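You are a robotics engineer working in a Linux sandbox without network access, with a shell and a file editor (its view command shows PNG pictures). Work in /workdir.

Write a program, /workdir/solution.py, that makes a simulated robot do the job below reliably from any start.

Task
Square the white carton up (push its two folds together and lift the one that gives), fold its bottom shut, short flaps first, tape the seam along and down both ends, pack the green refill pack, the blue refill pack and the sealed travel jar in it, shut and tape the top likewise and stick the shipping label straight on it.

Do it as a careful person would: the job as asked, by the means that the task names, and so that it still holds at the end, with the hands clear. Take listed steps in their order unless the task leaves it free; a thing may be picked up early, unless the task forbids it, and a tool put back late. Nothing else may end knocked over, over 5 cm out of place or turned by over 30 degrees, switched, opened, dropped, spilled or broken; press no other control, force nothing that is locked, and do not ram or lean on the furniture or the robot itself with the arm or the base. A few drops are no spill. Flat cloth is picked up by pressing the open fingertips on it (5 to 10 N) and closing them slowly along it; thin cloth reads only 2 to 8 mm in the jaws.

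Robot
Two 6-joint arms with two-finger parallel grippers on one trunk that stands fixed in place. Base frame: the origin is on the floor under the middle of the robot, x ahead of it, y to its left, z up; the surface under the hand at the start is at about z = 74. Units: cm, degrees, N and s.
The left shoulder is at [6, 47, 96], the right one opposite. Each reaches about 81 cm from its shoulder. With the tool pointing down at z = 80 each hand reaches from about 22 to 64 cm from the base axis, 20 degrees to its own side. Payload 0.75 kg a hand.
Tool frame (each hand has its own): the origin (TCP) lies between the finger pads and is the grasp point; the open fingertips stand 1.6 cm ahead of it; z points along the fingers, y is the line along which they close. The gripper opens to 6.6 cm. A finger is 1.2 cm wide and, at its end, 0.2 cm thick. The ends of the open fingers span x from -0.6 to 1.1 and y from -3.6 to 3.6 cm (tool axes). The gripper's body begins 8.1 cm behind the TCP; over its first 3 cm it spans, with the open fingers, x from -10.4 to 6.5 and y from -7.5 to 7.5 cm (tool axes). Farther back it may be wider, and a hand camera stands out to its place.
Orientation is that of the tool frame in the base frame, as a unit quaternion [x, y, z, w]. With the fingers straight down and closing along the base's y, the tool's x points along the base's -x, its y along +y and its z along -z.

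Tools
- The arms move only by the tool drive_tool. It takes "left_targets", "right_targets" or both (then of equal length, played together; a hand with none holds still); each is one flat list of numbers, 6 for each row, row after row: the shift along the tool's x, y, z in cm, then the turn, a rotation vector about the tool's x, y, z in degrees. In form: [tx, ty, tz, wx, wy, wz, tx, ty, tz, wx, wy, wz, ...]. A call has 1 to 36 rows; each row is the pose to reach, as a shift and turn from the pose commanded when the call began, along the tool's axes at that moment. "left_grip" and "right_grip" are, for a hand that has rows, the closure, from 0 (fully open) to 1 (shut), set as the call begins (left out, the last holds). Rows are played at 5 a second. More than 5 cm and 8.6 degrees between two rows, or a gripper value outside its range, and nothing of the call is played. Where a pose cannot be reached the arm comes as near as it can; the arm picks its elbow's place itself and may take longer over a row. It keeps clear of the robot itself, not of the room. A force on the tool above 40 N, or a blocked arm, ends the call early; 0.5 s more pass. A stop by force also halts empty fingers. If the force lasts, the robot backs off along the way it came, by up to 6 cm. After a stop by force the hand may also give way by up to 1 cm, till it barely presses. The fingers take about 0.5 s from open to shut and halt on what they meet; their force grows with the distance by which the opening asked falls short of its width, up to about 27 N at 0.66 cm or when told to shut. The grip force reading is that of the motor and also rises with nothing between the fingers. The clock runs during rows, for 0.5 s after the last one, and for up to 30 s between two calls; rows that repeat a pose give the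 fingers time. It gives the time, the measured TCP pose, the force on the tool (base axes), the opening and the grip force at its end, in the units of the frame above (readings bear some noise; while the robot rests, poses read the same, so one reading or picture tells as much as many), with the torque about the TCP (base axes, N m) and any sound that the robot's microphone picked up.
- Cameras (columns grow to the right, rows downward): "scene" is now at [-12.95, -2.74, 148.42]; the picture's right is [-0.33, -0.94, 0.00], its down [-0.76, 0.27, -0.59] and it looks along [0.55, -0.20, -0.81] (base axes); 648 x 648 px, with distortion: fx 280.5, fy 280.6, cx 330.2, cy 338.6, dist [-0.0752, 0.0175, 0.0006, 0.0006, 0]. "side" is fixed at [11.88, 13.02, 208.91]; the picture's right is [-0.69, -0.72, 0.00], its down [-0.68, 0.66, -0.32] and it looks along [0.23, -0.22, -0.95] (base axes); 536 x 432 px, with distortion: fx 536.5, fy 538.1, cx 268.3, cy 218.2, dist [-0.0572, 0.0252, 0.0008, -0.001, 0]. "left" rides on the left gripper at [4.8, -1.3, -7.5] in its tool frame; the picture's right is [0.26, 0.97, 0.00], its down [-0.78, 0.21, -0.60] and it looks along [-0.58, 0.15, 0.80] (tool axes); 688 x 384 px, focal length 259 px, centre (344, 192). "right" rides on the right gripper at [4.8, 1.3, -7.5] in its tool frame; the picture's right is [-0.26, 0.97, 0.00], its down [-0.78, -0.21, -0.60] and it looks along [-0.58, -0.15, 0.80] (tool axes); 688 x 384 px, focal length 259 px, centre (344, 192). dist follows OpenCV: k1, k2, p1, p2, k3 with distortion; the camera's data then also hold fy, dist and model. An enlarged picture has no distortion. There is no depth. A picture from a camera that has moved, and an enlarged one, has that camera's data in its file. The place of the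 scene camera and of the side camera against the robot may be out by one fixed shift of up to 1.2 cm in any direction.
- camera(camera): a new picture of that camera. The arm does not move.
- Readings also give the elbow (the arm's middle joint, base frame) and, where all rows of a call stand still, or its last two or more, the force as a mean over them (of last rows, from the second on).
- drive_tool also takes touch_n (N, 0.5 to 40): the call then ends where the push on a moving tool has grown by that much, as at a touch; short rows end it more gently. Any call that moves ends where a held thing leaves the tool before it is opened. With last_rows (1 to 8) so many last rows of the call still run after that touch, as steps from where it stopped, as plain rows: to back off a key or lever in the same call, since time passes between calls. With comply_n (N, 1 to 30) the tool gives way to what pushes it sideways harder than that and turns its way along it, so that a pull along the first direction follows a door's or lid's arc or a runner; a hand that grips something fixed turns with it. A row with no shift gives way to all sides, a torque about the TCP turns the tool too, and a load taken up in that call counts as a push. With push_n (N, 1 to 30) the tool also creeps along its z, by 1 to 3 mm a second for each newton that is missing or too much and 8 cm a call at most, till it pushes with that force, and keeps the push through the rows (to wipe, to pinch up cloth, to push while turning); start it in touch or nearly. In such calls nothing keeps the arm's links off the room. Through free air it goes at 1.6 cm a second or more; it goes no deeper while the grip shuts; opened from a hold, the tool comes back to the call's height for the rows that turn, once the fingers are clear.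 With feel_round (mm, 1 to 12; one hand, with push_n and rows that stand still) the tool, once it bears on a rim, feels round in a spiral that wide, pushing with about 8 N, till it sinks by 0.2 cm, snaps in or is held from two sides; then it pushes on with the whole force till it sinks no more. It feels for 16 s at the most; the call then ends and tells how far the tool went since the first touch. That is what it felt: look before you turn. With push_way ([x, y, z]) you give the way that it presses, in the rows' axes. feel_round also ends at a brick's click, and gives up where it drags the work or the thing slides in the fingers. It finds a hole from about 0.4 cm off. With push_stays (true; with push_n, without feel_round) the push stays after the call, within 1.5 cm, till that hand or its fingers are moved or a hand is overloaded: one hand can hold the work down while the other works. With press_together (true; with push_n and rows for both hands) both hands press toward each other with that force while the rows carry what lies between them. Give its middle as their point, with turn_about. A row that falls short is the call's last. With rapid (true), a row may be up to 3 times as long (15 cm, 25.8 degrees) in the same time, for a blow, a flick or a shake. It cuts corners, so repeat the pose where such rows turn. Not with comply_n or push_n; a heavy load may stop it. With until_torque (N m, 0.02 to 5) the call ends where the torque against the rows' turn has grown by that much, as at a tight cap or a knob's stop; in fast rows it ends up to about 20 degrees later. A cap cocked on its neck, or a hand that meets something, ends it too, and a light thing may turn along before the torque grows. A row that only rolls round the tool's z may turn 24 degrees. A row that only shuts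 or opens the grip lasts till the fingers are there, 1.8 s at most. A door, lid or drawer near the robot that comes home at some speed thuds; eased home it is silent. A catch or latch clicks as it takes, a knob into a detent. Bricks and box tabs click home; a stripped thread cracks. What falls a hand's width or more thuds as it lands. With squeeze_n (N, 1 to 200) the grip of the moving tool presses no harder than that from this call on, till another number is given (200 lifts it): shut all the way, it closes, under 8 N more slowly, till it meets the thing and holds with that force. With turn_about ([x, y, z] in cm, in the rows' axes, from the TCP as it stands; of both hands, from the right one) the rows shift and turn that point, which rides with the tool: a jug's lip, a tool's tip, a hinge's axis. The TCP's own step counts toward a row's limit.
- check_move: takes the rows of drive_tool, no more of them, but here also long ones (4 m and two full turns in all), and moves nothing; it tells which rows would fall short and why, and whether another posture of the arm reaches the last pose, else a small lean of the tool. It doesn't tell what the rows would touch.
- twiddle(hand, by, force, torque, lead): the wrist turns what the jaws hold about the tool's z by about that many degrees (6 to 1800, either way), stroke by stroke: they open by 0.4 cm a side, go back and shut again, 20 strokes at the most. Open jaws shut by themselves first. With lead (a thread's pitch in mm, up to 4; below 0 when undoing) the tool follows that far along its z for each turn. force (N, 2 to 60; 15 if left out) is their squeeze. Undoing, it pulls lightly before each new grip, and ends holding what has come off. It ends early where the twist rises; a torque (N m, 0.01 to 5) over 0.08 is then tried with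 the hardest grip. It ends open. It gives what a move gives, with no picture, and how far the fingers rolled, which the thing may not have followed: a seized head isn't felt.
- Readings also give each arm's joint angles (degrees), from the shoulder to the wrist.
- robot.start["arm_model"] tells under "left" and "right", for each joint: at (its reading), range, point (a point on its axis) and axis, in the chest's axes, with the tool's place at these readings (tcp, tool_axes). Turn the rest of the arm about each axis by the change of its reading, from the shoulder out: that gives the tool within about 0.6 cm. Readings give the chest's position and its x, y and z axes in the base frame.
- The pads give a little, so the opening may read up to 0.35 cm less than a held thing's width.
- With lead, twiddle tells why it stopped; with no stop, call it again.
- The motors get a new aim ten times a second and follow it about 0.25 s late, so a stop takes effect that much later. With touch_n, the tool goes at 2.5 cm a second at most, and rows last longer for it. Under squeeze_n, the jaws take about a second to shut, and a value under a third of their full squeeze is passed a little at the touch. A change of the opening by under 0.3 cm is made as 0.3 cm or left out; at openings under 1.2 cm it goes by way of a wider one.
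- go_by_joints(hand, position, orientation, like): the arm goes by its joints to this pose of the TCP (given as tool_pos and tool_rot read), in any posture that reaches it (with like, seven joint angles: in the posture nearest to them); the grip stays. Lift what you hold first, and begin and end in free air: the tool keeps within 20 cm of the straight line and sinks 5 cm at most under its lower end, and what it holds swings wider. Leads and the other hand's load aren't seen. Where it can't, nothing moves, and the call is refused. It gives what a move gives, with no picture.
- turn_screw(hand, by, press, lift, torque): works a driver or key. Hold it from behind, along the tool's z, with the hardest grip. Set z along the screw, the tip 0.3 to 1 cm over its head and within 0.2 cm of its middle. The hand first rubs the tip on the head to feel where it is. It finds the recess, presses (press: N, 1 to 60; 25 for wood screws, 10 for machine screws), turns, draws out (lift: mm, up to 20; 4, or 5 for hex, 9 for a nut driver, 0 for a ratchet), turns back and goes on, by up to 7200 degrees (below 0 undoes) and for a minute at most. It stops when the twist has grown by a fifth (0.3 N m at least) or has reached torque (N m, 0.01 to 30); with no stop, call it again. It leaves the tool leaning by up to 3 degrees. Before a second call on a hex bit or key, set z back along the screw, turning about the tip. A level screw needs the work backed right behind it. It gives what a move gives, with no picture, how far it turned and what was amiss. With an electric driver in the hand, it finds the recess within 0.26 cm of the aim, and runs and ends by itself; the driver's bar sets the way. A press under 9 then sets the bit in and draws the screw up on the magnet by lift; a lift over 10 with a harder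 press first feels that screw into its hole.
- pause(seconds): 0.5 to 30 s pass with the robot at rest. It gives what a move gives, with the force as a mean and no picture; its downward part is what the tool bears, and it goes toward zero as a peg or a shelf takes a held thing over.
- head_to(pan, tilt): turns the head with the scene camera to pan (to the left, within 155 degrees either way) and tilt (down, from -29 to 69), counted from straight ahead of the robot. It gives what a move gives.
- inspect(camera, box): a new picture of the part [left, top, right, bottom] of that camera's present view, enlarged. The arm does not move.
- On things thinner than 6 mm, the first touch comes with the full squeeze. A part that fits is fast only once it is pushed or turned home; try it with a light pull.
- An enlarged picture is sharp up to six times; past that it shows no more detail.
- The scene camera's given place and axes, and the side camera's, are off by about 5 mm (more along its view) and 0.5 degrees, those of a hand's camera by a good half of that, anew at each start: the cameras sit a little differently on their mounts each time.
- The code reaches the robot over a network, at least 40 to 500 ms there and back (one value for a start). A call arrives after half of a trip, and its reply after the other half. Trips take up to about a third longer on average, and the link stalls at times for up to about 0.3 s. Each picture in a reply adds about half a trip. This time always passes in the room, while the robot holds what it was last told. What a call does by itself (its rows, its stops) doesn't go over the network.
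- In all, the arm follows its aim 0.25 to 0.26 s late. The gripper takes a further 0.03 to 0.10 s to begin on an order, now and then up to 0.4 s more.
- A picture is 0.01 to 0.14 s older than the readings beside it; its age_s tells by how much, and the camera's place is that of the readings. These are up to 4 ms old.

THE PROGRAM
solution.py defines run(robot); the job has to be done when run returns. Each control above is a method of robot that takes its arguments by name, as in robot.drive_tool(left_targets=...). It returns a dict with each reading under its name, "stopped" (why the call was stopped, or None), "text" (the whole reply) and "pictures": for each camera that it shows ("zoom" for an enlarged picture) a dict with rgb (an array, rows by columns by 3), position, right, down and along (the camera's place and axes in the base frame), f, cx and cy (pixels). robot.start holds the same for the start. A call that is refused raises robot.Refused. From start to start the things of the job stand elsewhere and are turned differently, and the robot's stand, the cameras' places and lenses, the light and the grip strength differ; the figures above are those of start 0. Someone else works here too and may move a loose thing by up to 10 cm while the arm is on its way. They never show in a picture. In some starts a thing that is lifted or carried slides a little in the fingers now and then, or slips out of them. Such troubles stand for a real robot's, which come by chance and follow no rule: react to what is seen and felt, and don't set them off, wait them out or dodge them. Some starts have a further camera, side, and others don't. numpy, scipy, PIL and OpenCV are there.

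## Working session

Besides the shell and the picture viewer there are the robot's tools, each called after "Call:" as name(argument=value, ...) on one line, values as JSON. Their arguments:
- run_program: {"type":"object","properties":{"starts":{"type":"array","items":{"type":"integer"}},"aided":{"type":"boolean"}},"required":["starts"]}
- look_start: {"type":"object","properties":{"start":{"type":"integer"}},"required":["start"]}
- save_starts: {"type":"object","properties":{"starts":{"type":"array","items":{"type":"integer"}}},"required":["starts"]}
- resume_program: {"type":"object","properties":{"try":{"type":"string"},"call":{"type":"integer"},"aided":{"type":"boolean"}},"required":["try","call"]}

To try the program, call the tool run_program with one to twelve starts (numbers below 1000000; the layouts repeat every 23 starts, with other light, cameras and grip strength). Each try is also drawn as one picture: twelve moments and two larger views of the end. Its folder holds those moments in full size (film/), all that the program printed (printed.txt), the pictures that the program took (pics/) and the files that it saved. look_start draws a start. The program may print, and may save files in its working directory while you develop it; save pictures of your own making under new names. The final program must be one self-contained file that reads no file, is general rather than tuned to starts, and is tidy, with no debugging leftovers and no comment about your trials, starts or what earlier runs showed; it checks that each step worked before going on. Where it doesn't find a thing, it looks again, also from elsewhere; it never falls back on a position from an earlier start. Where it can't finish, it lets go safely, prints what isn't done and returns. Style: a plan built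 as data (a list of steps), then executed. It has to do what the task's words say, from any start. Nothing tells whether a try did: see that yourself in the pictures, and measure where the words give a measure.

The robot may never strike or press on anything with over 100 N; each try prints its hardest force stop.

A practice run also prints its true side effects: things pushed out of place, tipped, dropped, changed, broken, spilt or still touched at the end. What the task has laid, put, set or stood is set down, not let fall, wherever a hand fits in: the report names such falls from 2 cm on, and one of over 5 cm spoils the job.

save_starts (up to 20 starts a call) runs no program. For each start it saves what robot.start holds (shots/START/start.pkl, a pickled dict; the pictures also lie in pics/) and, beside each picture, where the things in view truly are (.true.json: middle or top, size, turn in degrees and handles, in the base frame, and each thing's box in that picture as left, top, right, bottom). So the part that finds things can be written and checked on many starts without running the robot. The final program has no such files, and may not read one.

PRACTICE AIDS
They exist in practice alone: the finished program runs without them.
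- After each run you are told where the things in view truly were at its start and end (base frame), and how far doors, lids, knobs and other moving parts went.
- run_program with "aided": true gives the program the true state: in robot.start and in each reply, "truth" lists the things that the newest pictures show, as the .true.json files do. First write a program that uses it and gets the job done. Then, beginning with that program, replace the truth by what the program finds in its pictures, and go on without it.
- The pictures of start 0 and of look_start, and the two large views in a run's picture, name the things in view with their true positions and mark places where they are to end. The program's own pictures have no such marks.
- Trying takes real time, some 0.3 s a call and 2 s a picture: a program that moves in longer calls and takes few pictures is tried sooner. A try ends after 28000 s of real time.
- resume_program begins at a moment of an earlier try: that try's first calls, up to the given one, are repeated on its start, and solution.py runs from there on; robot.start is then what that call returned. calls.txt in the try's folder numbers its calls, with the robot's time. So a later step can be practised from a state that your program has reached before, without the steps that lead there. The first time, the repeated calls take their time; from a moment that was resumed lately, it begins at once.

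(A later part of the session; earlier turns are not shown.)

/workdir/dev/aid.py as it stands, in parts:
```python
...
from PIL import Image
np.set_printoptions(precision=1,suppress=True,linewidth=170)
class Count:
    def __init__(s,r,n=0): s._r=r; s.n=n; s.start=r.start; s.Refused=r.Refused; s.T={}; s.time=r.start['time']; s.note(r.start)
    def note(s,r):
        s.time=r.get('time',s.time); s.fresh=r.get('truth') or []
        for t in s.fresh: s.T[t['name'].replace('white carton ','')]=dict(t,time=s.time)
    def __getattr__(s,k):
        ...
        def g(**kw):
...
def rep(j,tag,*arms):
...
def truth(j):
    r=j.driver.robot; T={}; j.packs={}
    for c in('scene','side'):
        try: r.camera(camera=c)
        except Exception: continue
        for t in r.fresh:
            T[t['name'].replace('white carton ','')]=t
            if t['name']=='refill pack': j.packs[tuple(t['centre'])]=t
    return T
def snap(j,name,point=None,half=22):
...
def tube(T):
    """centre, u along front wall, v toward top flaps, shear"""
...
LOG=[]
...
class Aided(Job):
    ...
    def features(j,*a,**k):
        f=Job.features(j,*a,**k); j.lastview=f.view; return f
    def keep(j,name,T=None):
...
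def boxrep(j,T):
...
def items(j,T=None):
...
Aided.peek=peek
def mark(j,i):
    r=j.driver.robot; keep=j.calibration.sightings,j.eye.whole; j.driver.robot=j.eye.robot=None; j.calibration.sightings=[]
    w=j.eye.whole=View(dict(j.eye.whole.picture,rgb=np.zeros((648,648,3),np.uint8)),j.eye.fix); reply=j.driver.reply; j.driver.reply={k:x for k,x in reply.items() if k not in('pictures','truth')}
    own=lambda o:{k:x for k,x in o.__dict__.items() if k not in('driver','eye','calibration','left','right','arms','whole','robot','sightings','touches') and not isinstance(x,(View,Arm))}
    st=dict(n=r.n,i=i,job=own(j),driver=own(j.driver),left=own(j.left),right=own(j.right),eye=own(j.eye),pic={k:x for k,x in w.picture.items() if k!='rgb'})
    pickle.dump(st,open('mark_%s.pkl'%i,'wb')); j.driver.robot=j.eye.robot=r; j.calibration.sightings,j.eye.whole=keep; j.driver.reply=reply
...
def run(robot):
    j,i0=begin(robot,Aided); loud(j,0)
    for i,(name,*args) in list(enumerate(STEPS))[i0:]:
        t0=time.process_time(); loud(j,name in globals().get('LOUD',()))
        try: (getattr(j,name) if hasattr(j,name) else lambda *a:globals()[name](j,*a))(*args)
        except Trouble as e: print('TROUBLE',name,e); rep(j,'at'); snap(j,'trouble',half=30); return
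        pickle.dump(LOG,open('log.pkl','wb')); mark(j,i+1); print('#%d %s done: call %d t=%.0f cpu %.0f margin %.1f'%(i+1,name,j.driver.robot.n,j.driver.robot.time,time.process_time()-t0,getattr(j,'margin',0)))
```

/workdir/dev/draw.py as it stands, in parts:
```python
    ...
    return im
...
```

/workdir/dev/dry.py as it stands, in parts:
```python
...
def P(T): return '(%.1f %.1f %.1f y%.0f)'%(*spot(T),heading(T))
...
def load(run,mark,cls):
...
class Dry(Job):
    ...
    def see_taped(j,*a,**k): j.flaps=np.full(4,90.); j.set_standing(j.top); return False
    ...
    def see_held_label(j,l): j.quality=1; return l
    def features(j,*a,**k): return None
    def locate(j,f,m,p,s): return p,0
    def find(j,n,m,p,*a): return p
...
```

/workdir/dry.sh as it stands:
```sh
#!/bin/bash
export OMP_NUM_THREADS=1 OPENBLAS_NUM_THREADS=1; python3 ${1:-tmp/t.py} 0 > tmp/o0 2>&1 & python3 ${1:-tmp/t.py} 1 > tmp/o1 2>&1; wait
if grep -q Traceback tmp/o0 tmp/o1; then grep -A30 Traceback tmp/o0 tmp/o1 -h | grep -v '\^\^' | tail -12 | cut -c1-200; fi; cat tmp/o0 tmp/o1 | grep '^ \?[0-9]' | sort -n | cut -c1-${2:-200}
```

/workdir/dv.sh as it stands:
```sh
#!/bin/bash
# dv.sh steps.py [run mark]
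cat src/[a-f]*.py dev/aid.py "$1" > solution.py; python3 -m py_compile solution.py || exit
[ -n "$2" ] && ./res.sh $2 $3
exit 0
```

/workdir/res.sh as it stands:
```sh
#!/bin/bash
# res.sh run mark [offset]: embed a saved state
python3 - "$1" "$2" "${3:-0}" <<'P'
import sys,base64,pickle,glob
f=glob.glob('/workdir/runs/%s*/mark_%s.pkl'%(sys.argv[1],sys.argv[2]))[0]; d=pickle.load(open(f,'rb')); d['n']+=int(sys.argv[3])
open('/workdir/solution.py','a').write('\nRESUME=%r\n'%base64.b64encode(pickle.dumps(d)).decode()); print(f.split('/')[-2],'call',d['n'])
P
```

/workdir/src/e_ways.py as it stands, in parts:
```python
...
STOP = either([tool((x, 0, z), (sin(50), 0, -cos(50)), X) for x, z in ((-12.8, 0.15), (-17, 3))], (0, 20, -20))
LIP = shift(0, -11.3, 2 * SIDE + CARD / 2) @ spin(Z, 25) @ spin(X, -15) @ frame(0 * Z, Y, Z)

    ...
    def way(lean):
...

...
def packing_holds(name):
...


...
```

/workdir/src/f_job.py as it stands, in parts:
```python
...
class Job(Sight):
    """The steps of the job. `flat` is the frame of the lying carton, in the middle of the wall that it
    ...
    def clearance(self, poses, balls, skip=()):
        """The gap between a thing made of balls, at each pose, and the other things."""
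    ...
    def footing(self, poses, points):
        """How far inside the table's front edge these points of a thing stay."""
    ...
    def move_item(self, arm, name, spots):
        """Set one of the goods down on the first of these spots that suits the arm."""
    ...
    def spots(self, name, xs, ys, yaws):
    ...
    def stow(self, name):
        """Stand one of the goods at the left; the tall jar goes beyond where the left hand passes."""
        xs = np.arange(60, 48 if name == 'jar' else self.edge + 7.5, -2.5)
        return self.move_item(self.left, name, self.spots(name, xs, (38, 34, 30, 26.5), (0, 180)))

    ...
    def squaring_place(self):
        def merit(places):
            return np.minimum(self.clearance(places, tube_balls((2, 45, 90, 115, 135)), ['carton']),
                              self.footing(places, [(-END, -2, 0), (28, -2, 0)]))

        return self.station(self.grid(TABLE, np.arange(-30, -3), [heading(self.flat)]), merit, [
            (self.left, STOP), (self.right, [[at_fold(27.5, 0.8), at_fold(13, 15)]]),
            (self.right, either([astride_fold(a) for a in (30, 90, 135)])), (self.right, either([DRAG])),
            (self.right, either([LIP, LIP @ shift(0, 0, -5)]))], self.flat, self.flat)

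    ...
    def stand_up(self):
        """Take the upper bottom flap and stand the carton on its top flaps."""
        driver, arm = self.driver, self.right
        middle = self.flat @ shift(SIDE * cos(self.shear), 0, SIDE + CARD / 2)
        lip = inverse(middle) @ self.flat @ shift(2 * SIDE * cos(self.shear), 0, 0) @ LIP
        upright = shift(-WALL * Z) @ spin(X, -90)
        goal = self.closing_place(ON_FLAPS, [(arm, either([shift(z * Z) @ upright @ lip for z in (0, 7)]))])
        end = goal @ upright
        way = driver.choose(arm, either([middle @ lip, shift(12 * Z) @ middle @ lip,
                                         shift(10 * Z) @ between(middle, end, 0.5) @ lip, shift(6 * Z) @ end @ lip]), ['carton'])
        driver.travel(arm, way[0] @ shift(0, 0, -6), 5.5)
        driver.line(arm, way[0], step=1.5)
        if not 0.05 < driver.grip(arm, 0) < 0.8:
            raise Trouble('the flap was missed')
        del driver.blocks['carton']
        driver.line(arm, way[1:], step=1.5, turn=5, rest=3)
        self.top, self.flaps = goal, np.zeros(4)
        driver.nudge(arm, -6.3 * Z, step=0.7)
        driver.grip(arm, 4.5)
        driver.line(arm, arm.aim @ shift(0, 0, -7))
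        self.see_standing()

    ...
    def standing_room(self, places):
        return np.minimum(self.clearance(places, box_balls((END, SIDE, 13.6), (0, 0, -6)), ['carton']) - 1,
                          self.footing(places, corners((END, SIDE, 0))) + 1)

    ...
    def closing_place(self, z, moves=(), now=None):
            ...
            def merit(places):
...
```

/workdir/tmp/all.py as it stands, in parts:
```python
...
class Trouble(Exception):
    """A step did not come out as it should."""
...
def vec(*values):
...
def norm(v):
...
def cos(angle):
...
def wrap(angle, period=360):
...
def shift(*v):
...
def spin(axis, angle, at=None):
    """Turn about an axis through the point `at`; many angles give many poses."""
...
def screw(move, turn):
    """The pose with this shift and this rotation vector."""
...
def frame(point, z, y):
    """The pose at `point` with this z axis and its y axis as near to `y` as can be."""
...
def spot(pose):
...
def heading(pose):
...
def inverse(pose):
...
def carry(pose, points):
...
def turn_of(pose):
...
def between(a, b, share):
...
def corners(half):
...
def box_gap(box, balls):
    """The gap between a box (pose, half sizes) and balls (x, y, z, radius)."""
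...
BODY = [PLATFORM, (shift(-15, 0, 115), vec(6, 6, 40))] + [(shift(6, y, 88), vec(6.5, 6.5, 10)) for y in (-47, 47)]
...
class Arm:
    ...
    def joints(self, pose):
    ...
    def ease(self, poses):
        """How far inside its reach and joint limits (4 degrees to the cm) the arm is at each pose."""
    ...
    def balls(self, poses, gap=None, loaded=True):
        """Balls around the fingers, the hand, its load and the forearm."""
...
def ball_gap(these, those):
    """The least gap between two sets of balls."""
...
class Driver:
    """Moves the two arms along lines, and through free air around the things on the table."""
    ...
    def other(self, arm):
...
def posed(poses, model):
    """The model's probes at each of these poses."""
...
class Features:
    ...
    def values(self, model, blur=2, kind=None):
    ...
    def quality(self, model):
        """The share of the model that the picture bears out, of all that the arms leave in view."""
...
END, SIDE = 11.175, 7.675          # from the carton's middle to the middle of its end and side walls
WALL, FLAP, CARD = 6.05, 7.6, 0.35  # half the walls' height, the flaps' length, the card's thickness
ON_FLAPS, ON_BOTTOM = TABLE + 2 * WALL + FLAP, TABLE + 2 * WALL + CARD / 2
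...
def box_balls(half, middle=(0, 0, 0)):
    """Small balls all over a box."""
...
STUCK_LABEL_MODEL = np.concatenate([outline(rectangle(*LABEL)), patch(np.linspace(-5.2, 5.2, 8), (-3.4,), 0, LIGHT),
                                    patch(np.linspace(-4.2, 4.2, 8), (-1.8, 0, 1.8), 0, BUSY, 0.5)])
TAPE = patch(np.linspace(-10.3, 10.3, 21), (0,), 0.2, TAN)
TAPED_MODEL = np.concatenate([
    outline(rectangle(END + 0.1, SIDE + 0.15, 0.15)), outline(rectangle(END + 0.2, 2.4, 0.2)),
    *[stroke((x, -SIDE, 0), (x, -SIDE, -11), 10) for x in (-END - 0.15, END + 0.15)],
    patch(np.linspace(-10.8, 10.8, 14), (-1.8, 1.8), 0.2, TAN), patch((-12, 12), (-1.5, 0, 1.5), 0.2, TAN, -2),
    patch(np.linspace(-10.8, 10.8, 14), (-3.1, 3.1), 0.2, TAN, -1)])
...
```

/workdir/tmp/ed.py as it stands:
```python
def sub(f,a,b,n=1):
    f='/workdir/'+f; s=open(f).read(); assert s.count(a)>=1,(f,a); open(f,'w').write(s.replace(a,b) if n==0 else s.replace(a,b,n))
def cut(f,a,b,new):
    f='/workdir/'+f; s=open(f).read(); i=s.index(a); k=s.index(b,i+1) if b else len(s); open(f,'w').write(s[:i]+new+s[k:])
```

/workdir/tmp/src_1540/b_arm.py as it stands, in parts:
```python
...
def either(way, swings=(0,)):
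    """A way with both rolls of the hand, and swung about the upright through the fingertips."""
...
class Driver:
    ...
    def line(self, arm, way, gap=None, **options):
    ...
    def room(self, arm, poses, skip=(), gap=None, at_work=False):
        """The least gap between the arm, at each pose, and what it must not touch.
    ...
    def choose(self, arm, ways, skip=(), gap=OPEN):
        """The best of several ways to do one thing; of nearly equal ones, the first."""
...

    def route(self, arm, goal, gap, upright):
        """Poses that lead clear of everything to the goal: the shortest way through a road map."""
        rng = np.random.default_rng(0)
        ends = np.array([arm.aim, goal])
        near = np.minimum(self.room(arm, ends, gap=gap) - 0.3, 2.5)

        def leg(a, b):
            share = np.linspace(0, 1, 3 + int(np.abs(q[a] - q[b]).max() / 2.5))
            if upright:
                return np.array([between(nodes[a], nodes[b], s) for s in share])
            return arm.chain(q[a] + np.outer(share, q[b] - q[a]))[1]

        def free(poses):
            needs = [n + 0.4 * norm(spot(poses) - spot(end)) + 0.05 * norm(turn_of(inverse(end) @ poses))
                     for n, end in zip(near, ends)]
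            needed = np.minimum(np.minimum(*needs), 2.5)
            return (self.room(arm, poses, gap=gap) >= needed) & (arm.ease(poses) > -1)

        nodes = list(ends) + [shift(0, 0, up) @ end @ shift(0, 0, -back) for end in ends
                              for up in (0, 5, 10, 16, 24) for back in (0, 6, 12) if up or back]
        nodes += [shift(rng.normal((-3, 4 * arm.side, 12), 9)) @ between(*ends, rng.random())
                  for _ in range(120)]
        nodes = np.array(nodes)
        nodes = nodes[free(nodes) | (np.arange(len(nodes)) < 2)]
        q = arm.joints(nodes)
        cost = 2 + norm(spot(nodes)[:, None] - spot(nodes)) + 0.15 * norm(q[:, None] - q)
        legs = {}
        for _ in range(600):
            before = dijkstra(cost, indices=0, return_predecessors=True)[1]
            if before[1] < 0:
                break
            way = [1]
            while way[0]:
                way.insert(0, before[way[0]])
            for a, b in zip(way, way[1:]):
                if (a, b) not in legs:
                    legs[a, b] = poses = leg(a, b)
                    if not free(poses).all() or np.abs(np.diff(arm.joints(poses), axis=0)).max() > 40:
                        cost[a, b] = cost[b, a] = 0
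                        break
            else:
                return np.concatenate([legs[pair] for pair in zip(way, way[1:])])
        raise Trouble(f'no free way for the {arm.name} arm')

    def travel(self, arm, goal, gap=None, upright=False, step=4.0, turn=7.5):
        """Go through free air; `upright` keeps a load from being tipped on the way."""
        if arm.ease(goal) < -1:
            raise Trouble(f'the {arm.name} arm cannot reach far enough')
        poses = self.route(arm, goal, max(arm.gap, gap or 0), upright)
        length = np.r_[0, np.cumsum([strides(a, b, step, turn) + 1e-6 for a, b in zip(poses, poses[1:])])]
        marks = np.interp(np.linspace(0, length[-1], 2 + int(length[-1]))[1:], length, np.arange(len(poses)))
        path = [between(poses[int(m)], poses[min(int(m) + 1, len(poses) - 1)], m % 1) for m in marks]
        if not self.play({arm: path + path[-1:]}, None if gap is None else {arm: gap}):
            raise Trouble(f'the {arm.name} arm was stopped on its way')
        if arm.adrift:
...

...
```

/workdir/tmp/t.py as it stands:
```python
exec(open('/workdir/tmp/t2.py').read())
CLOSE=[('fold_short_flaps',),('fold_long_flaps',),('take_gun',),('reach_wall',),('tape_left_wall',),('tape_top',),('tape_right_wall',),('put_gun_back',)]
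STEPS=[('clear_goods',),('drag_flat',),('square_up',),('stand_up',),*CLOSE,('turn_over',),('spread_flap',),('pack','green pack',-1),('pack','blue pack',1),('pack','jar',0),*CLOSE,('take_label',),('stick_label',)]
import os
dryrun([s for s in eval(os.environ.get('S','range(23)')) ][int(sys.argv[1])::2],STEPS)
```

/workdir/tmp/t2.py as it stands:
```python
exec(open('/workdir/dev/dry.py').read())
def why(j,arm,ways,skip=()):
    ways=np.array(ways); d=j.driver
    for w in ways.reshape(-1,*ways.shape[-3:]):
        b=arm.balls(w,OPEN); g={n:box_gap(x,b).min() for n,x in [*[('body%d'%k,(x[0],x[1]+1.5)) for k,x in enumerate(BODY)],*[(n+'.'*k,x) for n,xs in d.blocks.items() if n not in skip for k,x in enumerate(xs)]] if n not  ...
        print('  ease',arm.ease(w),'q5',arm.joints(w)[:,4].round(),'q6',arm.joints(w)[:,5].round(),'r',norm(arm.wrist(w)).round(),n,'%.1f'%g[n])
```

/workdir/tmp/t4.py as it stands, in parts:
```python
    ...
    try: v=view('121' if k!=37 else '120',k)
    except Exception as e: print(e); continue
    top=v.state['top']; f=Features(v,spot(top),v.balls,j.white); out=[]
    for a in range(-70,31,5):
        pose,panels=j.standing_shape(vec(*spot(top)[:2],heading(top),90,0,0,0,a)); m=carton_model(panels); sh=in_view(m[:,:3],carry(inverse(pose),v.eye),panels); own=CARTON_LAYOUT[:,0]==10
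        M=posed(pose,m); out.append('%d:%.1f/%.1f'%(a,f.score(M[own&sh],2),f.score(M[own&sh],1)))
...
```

```bash
cd /workdir; cat >> dev/dry.py <<'E'
_route=Driver.route
def route_(d,arm,goal,gap,upright):
    d.last=(arm,goal,gap,upright); return _route(d,arm,goal,gap,upright)
Driver.route=route_
def fail(s):
    j=Dry.__new__(Dry); j.__dict__.update(pickle.load(open('/workdir/tmp/fail%d.pkl'%s,'rb'))); return j
E
cat >> tmp/t2.py <<'E'
def tell(j):
    arm,goal,gap,up=j.driver.last; d=j.driver; o=d.other(arm)
    for n,p in(('from',arm.aim),('to',goal)):
        b=arm.balls(p,gap); g={n:box_gap(x,b).min() for n,x in [*[('body%d'%k,(x[0],x[1]+1.5)) for k,x in enumerate(BODY)],*[(n+'.'*k,x) for n,xs in d.blocks.items() for k,x in enumerate(xs)]]}; g['table']=(b[:,2]-b[:,3]).min()-74; g['other']=ball_gap(b,o.balls(o.pose))-1
        print('  ',arm.name,n,spot(p),'z',p[:3,2],'q',arm.joints(p).round(),'ease %.1f'%arm.ease(p),{k:round(v,1) for k,v in g.items() if v<3})
E
S="[12,4,7,10,11,19,5]" ./dry.sh tmp/t.py 260; cat > tmp/t3.py <<'E'
exec(open('/workdir/tmp/t2.py').read())
for s in eval(sys.argv[1]): j=fail(s); print(s,P(j.top if hasattr(j,'top') else j.flat),j.flaps,j.shear); tell(j)
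E
python3 tmp/t3.py 12,4,7,10,11,19
```

```text
 4 e23 drag_ m0.6 !!square_up[]: no free way for the left arm [1479, 1466, 424, 411, 93, 405] t110 cpu3
 5 e22 drag_ m0.5 stand m1.3 fold_ m1.3 turn_ m2.0 !!pack['green pack', -1]: the green pack could not be picked up [1798] t546 cpu13
 7 e24 drag_ m0.1 !!square_up[]: no free way for the left arm [1477, 57, 1430, 411, 93, 405] t76 cpu3
10 e22 drag_ m0.1 !!square_up[]: no free way for the left arm [1479, 1466, 424, 411, 93, 405] t106 cpu3
11 e26 drag_ m0.6 !!stand_up[]: no free way for the right arm [65, 1494, 411, 93, 405] t138 cpu6
12 e24 drag_ m0.8 stand m1.0 fold_ m1.0 turn_ m1.0 fold_ m1.1 !!fold_long_flaps[]: no free way for the right arm [1555, 411, 93, 405] t591 cpu13
19 e22 drag_ m-0.3 !!square_up[]: no free way for the left arm [1479, 1466, 424, 411, 93, 405] t131 cpu3
12 (34.2 -13.0 86.3 y-100) [100. 100.   0. -30.] 90
   right from [ 30.8 -23.3  98.2] z [ 0.  0. -1.] q [  44.   -1.  107.   -0.   75. -126.] ease 12.2 {'carton': np.float64(2.7)}
   right to [ 51.4 -23.5  89.8] z [-0.2  0.  -1. ] q [ 25.  43.  56.   7.  91. 124.] ease 2.9 {'leaflet': np.float64(1.1), 'carton.': np.float64(0.4)}
4 (41.8 -15.2 74.0 y-83) [0. 0. 0. 0.] 25
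   left from [39.1  0.8 76.8] z [ 0.3 -0.7 -0.6] q [ -51.   42.  103. -148.   17. -114.] ease 2.3 {'feeder': np.float64(1.6), 'label': np.float64(0.7), 'table': np.float64(1.4)}
   left to [ 22.  52. 108.] z [-0. -0. -1.] q [ 17. -36. 118.   0.  98.  17.] ease 7.0 {}
7 (38.7 -23.0 74.0 y-96) [0. 0. 0. 0.] 2
   left from [ 22.  52. 108.] z [-0. -0. -1.] q [ 17. -36. 118.  -0.  98.  17.] ease 7.0 {}
   left to [40.3 -4.8 78. ] z [-0.1 -0.8 -0.6] q [ -46.   53.   75.  -71.   39. -166.] ease 2.1 {'feeder': np.float64(0.2), 'label': np.float64(0.3), 'table': np.float64(0.1)}
10 (36.9 -13.0 74.0 y-75) [0. 0. 0. 0.] 25
   left from [32.3  2.8 76.8] z [ 0.2 -0.7 -0.6] q [ -53.   37.  115. -139.   26. -114.] ease 4.5 {'body0': np.float64(2.3), 'feeder': np.float64(1.9), 'label': np.float64(0.8), 'table': np.float64(1.4)}
   left to [ 22.  52. 108.] z [-0. -0. -1.] q [ 17. -36. 118.   0.  98.  17.] ease 7.0 {}
11 (37.3 -4.0 74.0 y-58) [0. 0. 0. 0.] 85
   right from [ 42.3 -11.3  96.7] z [-0.2  0.4 -0.9] q [35. 30. 69. 25. 81. -1.] ease 5.8 {}
   right to [ 25.3 -16.   91.1] z [ 0.5  0.8 -0.3] q [  59.    6.  158. -177.   60.  -91.] ease -0.6 {'body0': np.float64(2.1), 'body2': np.float64(2.0), 'carton': np.float64(2.4)}
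19 (39.5 -24.0 74.0 y-88) [0. 0. 0. 0.] 25
   left from [38.6 -7.6 76.8] z [ 0.  -0.8 -0.6] q [ -51.   54.   76.  -78.   28. -168.] ease 1.8 {'feeder': np.float64(-0.2), 'label': np.float64(-0.1), 'table': np.float64(1.4)}
   left to [ 22.  52. 108.] z [-0. -0. -1.] q [ 17. -36. 118.   0.  98.  17.] ease 7.0 {}
```

```bash
cd /workdir; python3 - <<'E'
exec(open('tmp/ed.py').read())
B='src/b_arm.py'; J='src/f_job.py'
sub(B,'''    def route(self, arm, goal, gap, upright):
        """Poses that lead clear of everything to the goal: the shortest way through a road map."""
        rng = np.random.default_rng(0)
        ends = np.array([arm.aim, goal])
        near = np.minimum(self.room(arm, ends, gap=gap) - 0.3, 2.5)
''','''    def route(self, arm, goal, gap, upright, margin, count):
        """Poses that lead clear of everything to the goal: the shortest way through a road map, or None."""
        rng = np.random.default_rng(0)
        ends = np.array([arm.aim, goal])
        near = np.minimum(self.room(arm, ends, gap=gap) - 0.3, margin)
        slope, limits = margin / 6, np.minimum(arm.ease(ends).min() - 0.2, -1)
''')
sub(B,"needs = [n + 0.4 * norm(spot(poses) - spot(end)) + 0.05 * norm(turn_of(inverse(end) @ poses))","needs = [n + slope * (norm(spot(poses) - spot(end)) + norm(turn_of(inverse(end) @ poses)) / 8)")
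sub(B,"needed = np.minimum(np.minimum(*needs), 2.5)\n            return (self.room(arm, poses, gap=gap) >= needed) & (arm.ease(poses) > -1)","return (self.room(arm, poses, gap=gap) >= np.minimum(np.minimum(*needs), margin)) & (arm.ease(poses) > limits)")
sub(B,'''                  for _ in range(120)]
''','''                  for _ in range(count)]
        nodes += [shift(rng.normal((0, 0, 1), 1) * reach) @ end @ screw(0 * Z, rng.normal(0, 0.3 if upright else 3, 3) * reach)
                  for end in ends for reach in np.linspace(1, 12, count // 3)]
''')
sub(B,"        raise Trouble(f'no free way for the {arm.name} arm')\n","        return None\n")
sub(B,"        poses = self.route(arm, goal, max(arm.gap, gap or 0), upright)\n","""        for margin, count in (2.5, 90), (1.3, 150), (0.4, 240):
            poses = self.route(arm, goal, max(arm.gap, gap or 0), upright, margin, count)
            if poses is not None:
                break
        else:
            raise Trouble(f'no free way for the {arm.name} arm')
""")
sub(B,"for _ in range(600):","for _ in range(4 * count):")
sub('dev/dry.py',"def route_(d,arm,goal,gap,upright):\n    d.last=(arm,goal,gap,upright); return _route(d,arm,goal,gap,upright)","def route_(d,arm,goal,gap,upright,*a):\n    d.last=(arm,goal,gap,upright); return _route(d,arm,goal,gap,upright,*a)")
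sub('src/e_ways.py',"LIP = shift(0, -11.3, 2 * SIDE + CARD / 2) @ spin(Z, 25) @ spin(X, -15) @ frame(0 * Z, Y, Z)",
"""LIPS = np.array([shift(0, -11.3, 2 * SIDE + CARD / 2) @ spin(Z, swing) @ spin(X, -dip) @ frame(0 * Z, Y, up)
                 for swing, dip, up in product((25, 10, 40, -5), (15, 28), (Z, -Z))])""")
sub(J,"(self.right, either([LIP, LIP @ shift(0, 0, -5)]))]","(self.right, LIPS[:, None] @ [shift(0, 0, z) for z in (-6, 0)])]")
cut(J,"        lip = inverse(middle)","        driver.line(arm, way[0], step=1.5)","""        lips = (inverse(middle) @ self.flat @ shift(2 * SIDE * cos(self.shear), 0, 0) @ LIPS)[:, None]
        upright = shift(-WALL * Z) @ spin(X, -90)
        lips = lips[np.argsort(-np.minimum(driver.merit(arm, middle @ lips, ['carton']), 1), kind='stable')[:8]]
        goal = self.closing_place(ON_FLAPS, [(arm, [shift(z * Z) @ upright for z in (0, 7)] @ lips)])
        end = goal @ upright
        keys = [middle, shift(12 * Z) @ middle, shift(10 * Z) @ between(middle, end, 0.5), shift(6 * Z) @ end]
        before, *way = driver.choose(arm, np.hstack([middle @ lips @ shift(0, 0, -6), keys @ lips]), ['carton'])
        driver.travel(arm, before, 5.5)
""")
sub(J,"""        return np.minimum(self.clearance(places, box_balls((END, SIDE, 13.6), (0, 0, -6)), ['carton']) - 1,
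                          self.footing(places, corners((END, SIDE, 0))) + 1)""","""        footing = self.footing(places, corners((END, SIDE, 0)))
        return np.minimum(self.clearance(places, box_balls((END, SIDE, 13.6), (0, 0, -6)), ['carton']) - 1,
                          1 + np.maximum(footing, 0.35 * footing))""")
sub(J,"""        return self.move_item(self.left, name, self.spots(name, xs, (38, 34, 30, 26.5), (0, 180)))""","""        spots = self.spots(name, xs, (38, 34, 30, 26.5), (0, 180))
        handy = self.driver.merit(self.left, (spots[:, None] @ packing_holds(name))[:, :, None], [name]).max(1) > 1
        return self.move_item(self.left, name, np.concatenate([spots[handy], spots[~handy]]))""")
E
time ./dry.sh tmp/t.py 260
```

```text
 0 e25 drag_ m2.4 stand m0.8 fold_ m0.8 turn_ m1.9 fold_ m1.1 take_ m2.4 t915 cpu29
 1 e25 drag_ m2.3 stand m0.8 fold_ m0.8 turn_ m1.0 fold_ m1.1 take_ m2.5 t913 cpu23
 2 e24 drag_ m1.9 stand m1.1 fold_ m1.1 turn_ m0.9 fold_ m0.9 take_ m2.5 t871 cpu19
 3 e23 drag_ m-0.4 stand m1.2 fold_ m1.2 turn_ m1.5 fold_ m0.7 take_ m2.5 t888 cpu20
 4 e23 drag_ m2.3 stand m1.2 fold_ m1.2 turn_ m0.7 fold_ m0.7 take_ m2.5 t887 cpu24
 5 e22 drag_ m2.5 stand m1.3 fold_ m1.3 turn_ m2.0 !!pack['green pack', -1]: the green pack could not be picked up [1810] t541 cpu10
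 6 e25 drag_ m1.3 stand m0.9 fold_ m0.9 turn_ m1.4 fold_ m1.1 take_ m2.3 t919 cpu30
 7 e24 drag_ m1.5 stand m1.0 fold_ m1.0 turn_ m0.6 fold_ m1.1 take_ m2.5 t890 cpu36
 8 e24 drag_ m2.3 stand m1.0 fold_ m1.0 turn_ m0.4 fold_ m1.1 take_ m2.5 t887 cpu15
 9 e22 drag_ m1.2 stand m1.3 fold_ m1.3 turn_ m2.3 fold_ m0.4 take_ m2.5 t918 cpu23
10 e22 drag_ m1.2 stand m1.2 fold_ m1.2 turn_ m0.4 fold_ m0.6 !!take_label[]: no free way for the left arm [1888, 418] t806 cpu31
11 e26 drag_ m0.6 stand m0.8 fold_ m0.8 turn_ m1.8 fold_ m1.1 take_ m2.5 t890 cpu21
12 e24 drag_ m2.5 stand m1.0 fold_ m1.0 turn_ m1.0 fold_ m1.1 take_ m2.5 t871 cpu19
13 e31 drag_ m2.5 stand m-0.1 fold_ m-0.1 turn_ m0.7 fold_ m0.1 take_ m2.1 t909 cpu26
14 e23 drag_ m2.5 stand m1.1 fold_ m1.1 turn_ m1.5 fold_ m1.0 take_ m2.5 t880 cpu14
15 e23 drag_ m2.3 stand m1.2 fold_ m1.2 turn_ m2.3 fold_ m0.7 take_ m2.5 t886 cpu19
16 e26 drag_ m2.5 stand m0.8 fold_ m0.8 turn_ m1.5 fold_ m1.1 take_ m2.5 t871 cpu14
17 e29 drag_ m2.5 stand m0.3 fold_ m0.3 turn_ m0.5 fold_ m0.4 take_ m2.5 t910 cpu21
18 e23 drag_ m2.0 stand m1.2 fold_ m1.2 turn_ m1.8 fold_ m0.7 take_ m2.5 t891 cpu21
19 e22 drag_ m0.5 stand m1.3 fold_ m1.3 turn_ m2.2 fold_ m0.4 take_ m2.4 t917 cpu23
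20 e21 drag_ m-1.1 !!stand_up[]: the right arm cannot reach far enough [65, 1514, 315, 312, 282] t172 cpu4
21 e30 drag_ m2.4 stand m0.2 fold_ m0.2 turn_ m0.9 !!fold_short_flaps[]: the left arm cannot reach far enough [1554, 312, 282] t591 cpu11
22 e26 drag_ m2.5 stand m0.7 fold_ m0.7 turn_ m1.0 fold_ m1.1 take_ m2.5 t885 cpu16
real	3m56.463s
user	7m38.173s
sys	0m6.045s
```

```bash
cd /workdir; python3 - <<'E'
exec(open('tmp/ed.py').read())
A='dev/aid.py'
sub(A,"np.set_printoptions(precision=1,suppress=True,linewidth=170)\n","""np.set_printoptions(precision=1,suppress=True,linewidth=170)
tell=print
def print(*a):
    if not globals().get('QUIET'): tell(*a)
    with open('log.txt','a') as f: tell(*a,file=f)
""")
sub(A,"""    for c in('scene','side'):
        try: r.camera(camera=c)
""","""    for c in('scene','side')[:1 if globals().get('QUIET') else 2]:
        try:
            if not globals().get('QUIET') or r.seen!=r.time: r.camera(camera=c)
""")
sub(A,"        s.time=r.get('time',s.time); s.fresh=r.get('truth') or []\n","        s.time=r.get('time',s.time); s.fresh=r.get('truth') or []; s.seen=s.time if s.fresh and r.get('pictures') else None\n")
sub(A,"def mark(j,i):","""def _st(j,*a):
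    try: return Job.see_taped(j,*a)
    finally:
        T=truth(j); f=j.lastf; print('   v%d taped'%j.keep('taped',T),P(j.top),'q %.2f'%f.quality(posed(j.top,TAPED_MODEL)),''.join('.#'[int(v>.5)] for v in f.values(posed(j.top,TAPE))),boxrep(j,T))
Aided.see_taped=_st
def labrep(j,T):
    t=T.get('shipping label')
    if not t: return 'label unseen'
    try:
        M,u,v,th=tube(T); up=v*np.sign(v[2]); u=u*np.sign(u@j.top[:3,0]); top=frame(M+up*WALL,up,np.cross(up,u))
    except Exception: top=j.top
    return 'true %s yaw %.1f tilt %s z %s'%(carry(inverse(top),t['centre']),wrap(t['yaw']+90-heading(top),180),t['tilt'],t['foot_top_z'])
def _shl(j,l):
    r=Job.see_held_label(j,l); T=truth(j); print('   v%d held label'%j.keep('label',T),'q %.2f'%j.quality,P(inverse(l)@r),labrep(j,T)); return r
Aided.see_held_label=_shl
def say_label(j,s):
    T=truth(j); print('   v%d stuck'%j.keep('stuck',T),P(inverse(j.top)@s),'q %.2f'%j.lastf.quality(posed(s,STUCK_LABEL_MODEL)),labrep(j,T))
Aided.say_label=say_label
def mark(j,i):""")
sub(A,"j.lastview=f.view; return f","j.lastview=f.view; j.lastf=f; return f")
sub(A,"not isinstance(x,(View,Arm))","not isinstance(x,(View,Arm,Features))")
sub(A,"except Trouble as e: print('TROUBLE',name,e); rep(j,'at'); snap(j,'trouble',half=30); return","""except Exception as e:
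            import traceback; m=('TROUBLE',i,name,args,repr(e),[(f.name,f.lineno) for f in traceback.extract_tb(e.__traceback__)[1:]][-4:],'call',j.driver.robot.n); print(*m)
            if globals().get('QUIET'): tell(*m)
            rep(j,'at'); snap(j,'trouble',point=None if hasattr(j,'flat') else vec(40,0,74),half=35); return""")
sub(A,"pickle.dump(LOG,open('log.pkl','wb')); mark","mark")
E
cat > dev/s1.py <<'E'
CLOSE=[('fold_short_flaps',),('fold_long_flaps',),('take_gun',),('reach_wall',),('tape_left_wall',),('tape_top',),('tape_right_wall',),('put_gun_back',),('see_taped',)]
STEPS=[('survey',),('clear_goods',),('drag_flat',),('square_up',),('stand_up',),*CLOSE,('turn_over',),('spread_flap',),('pack','green pack',-1),('pack','blue pack',1),('pack','jar',0),*CLOSE,('take_label',),('stick_label',)]
LOUD=()
QUIET=1
E
./dv.sh dev/s1.py
```

```text
(no output)
```

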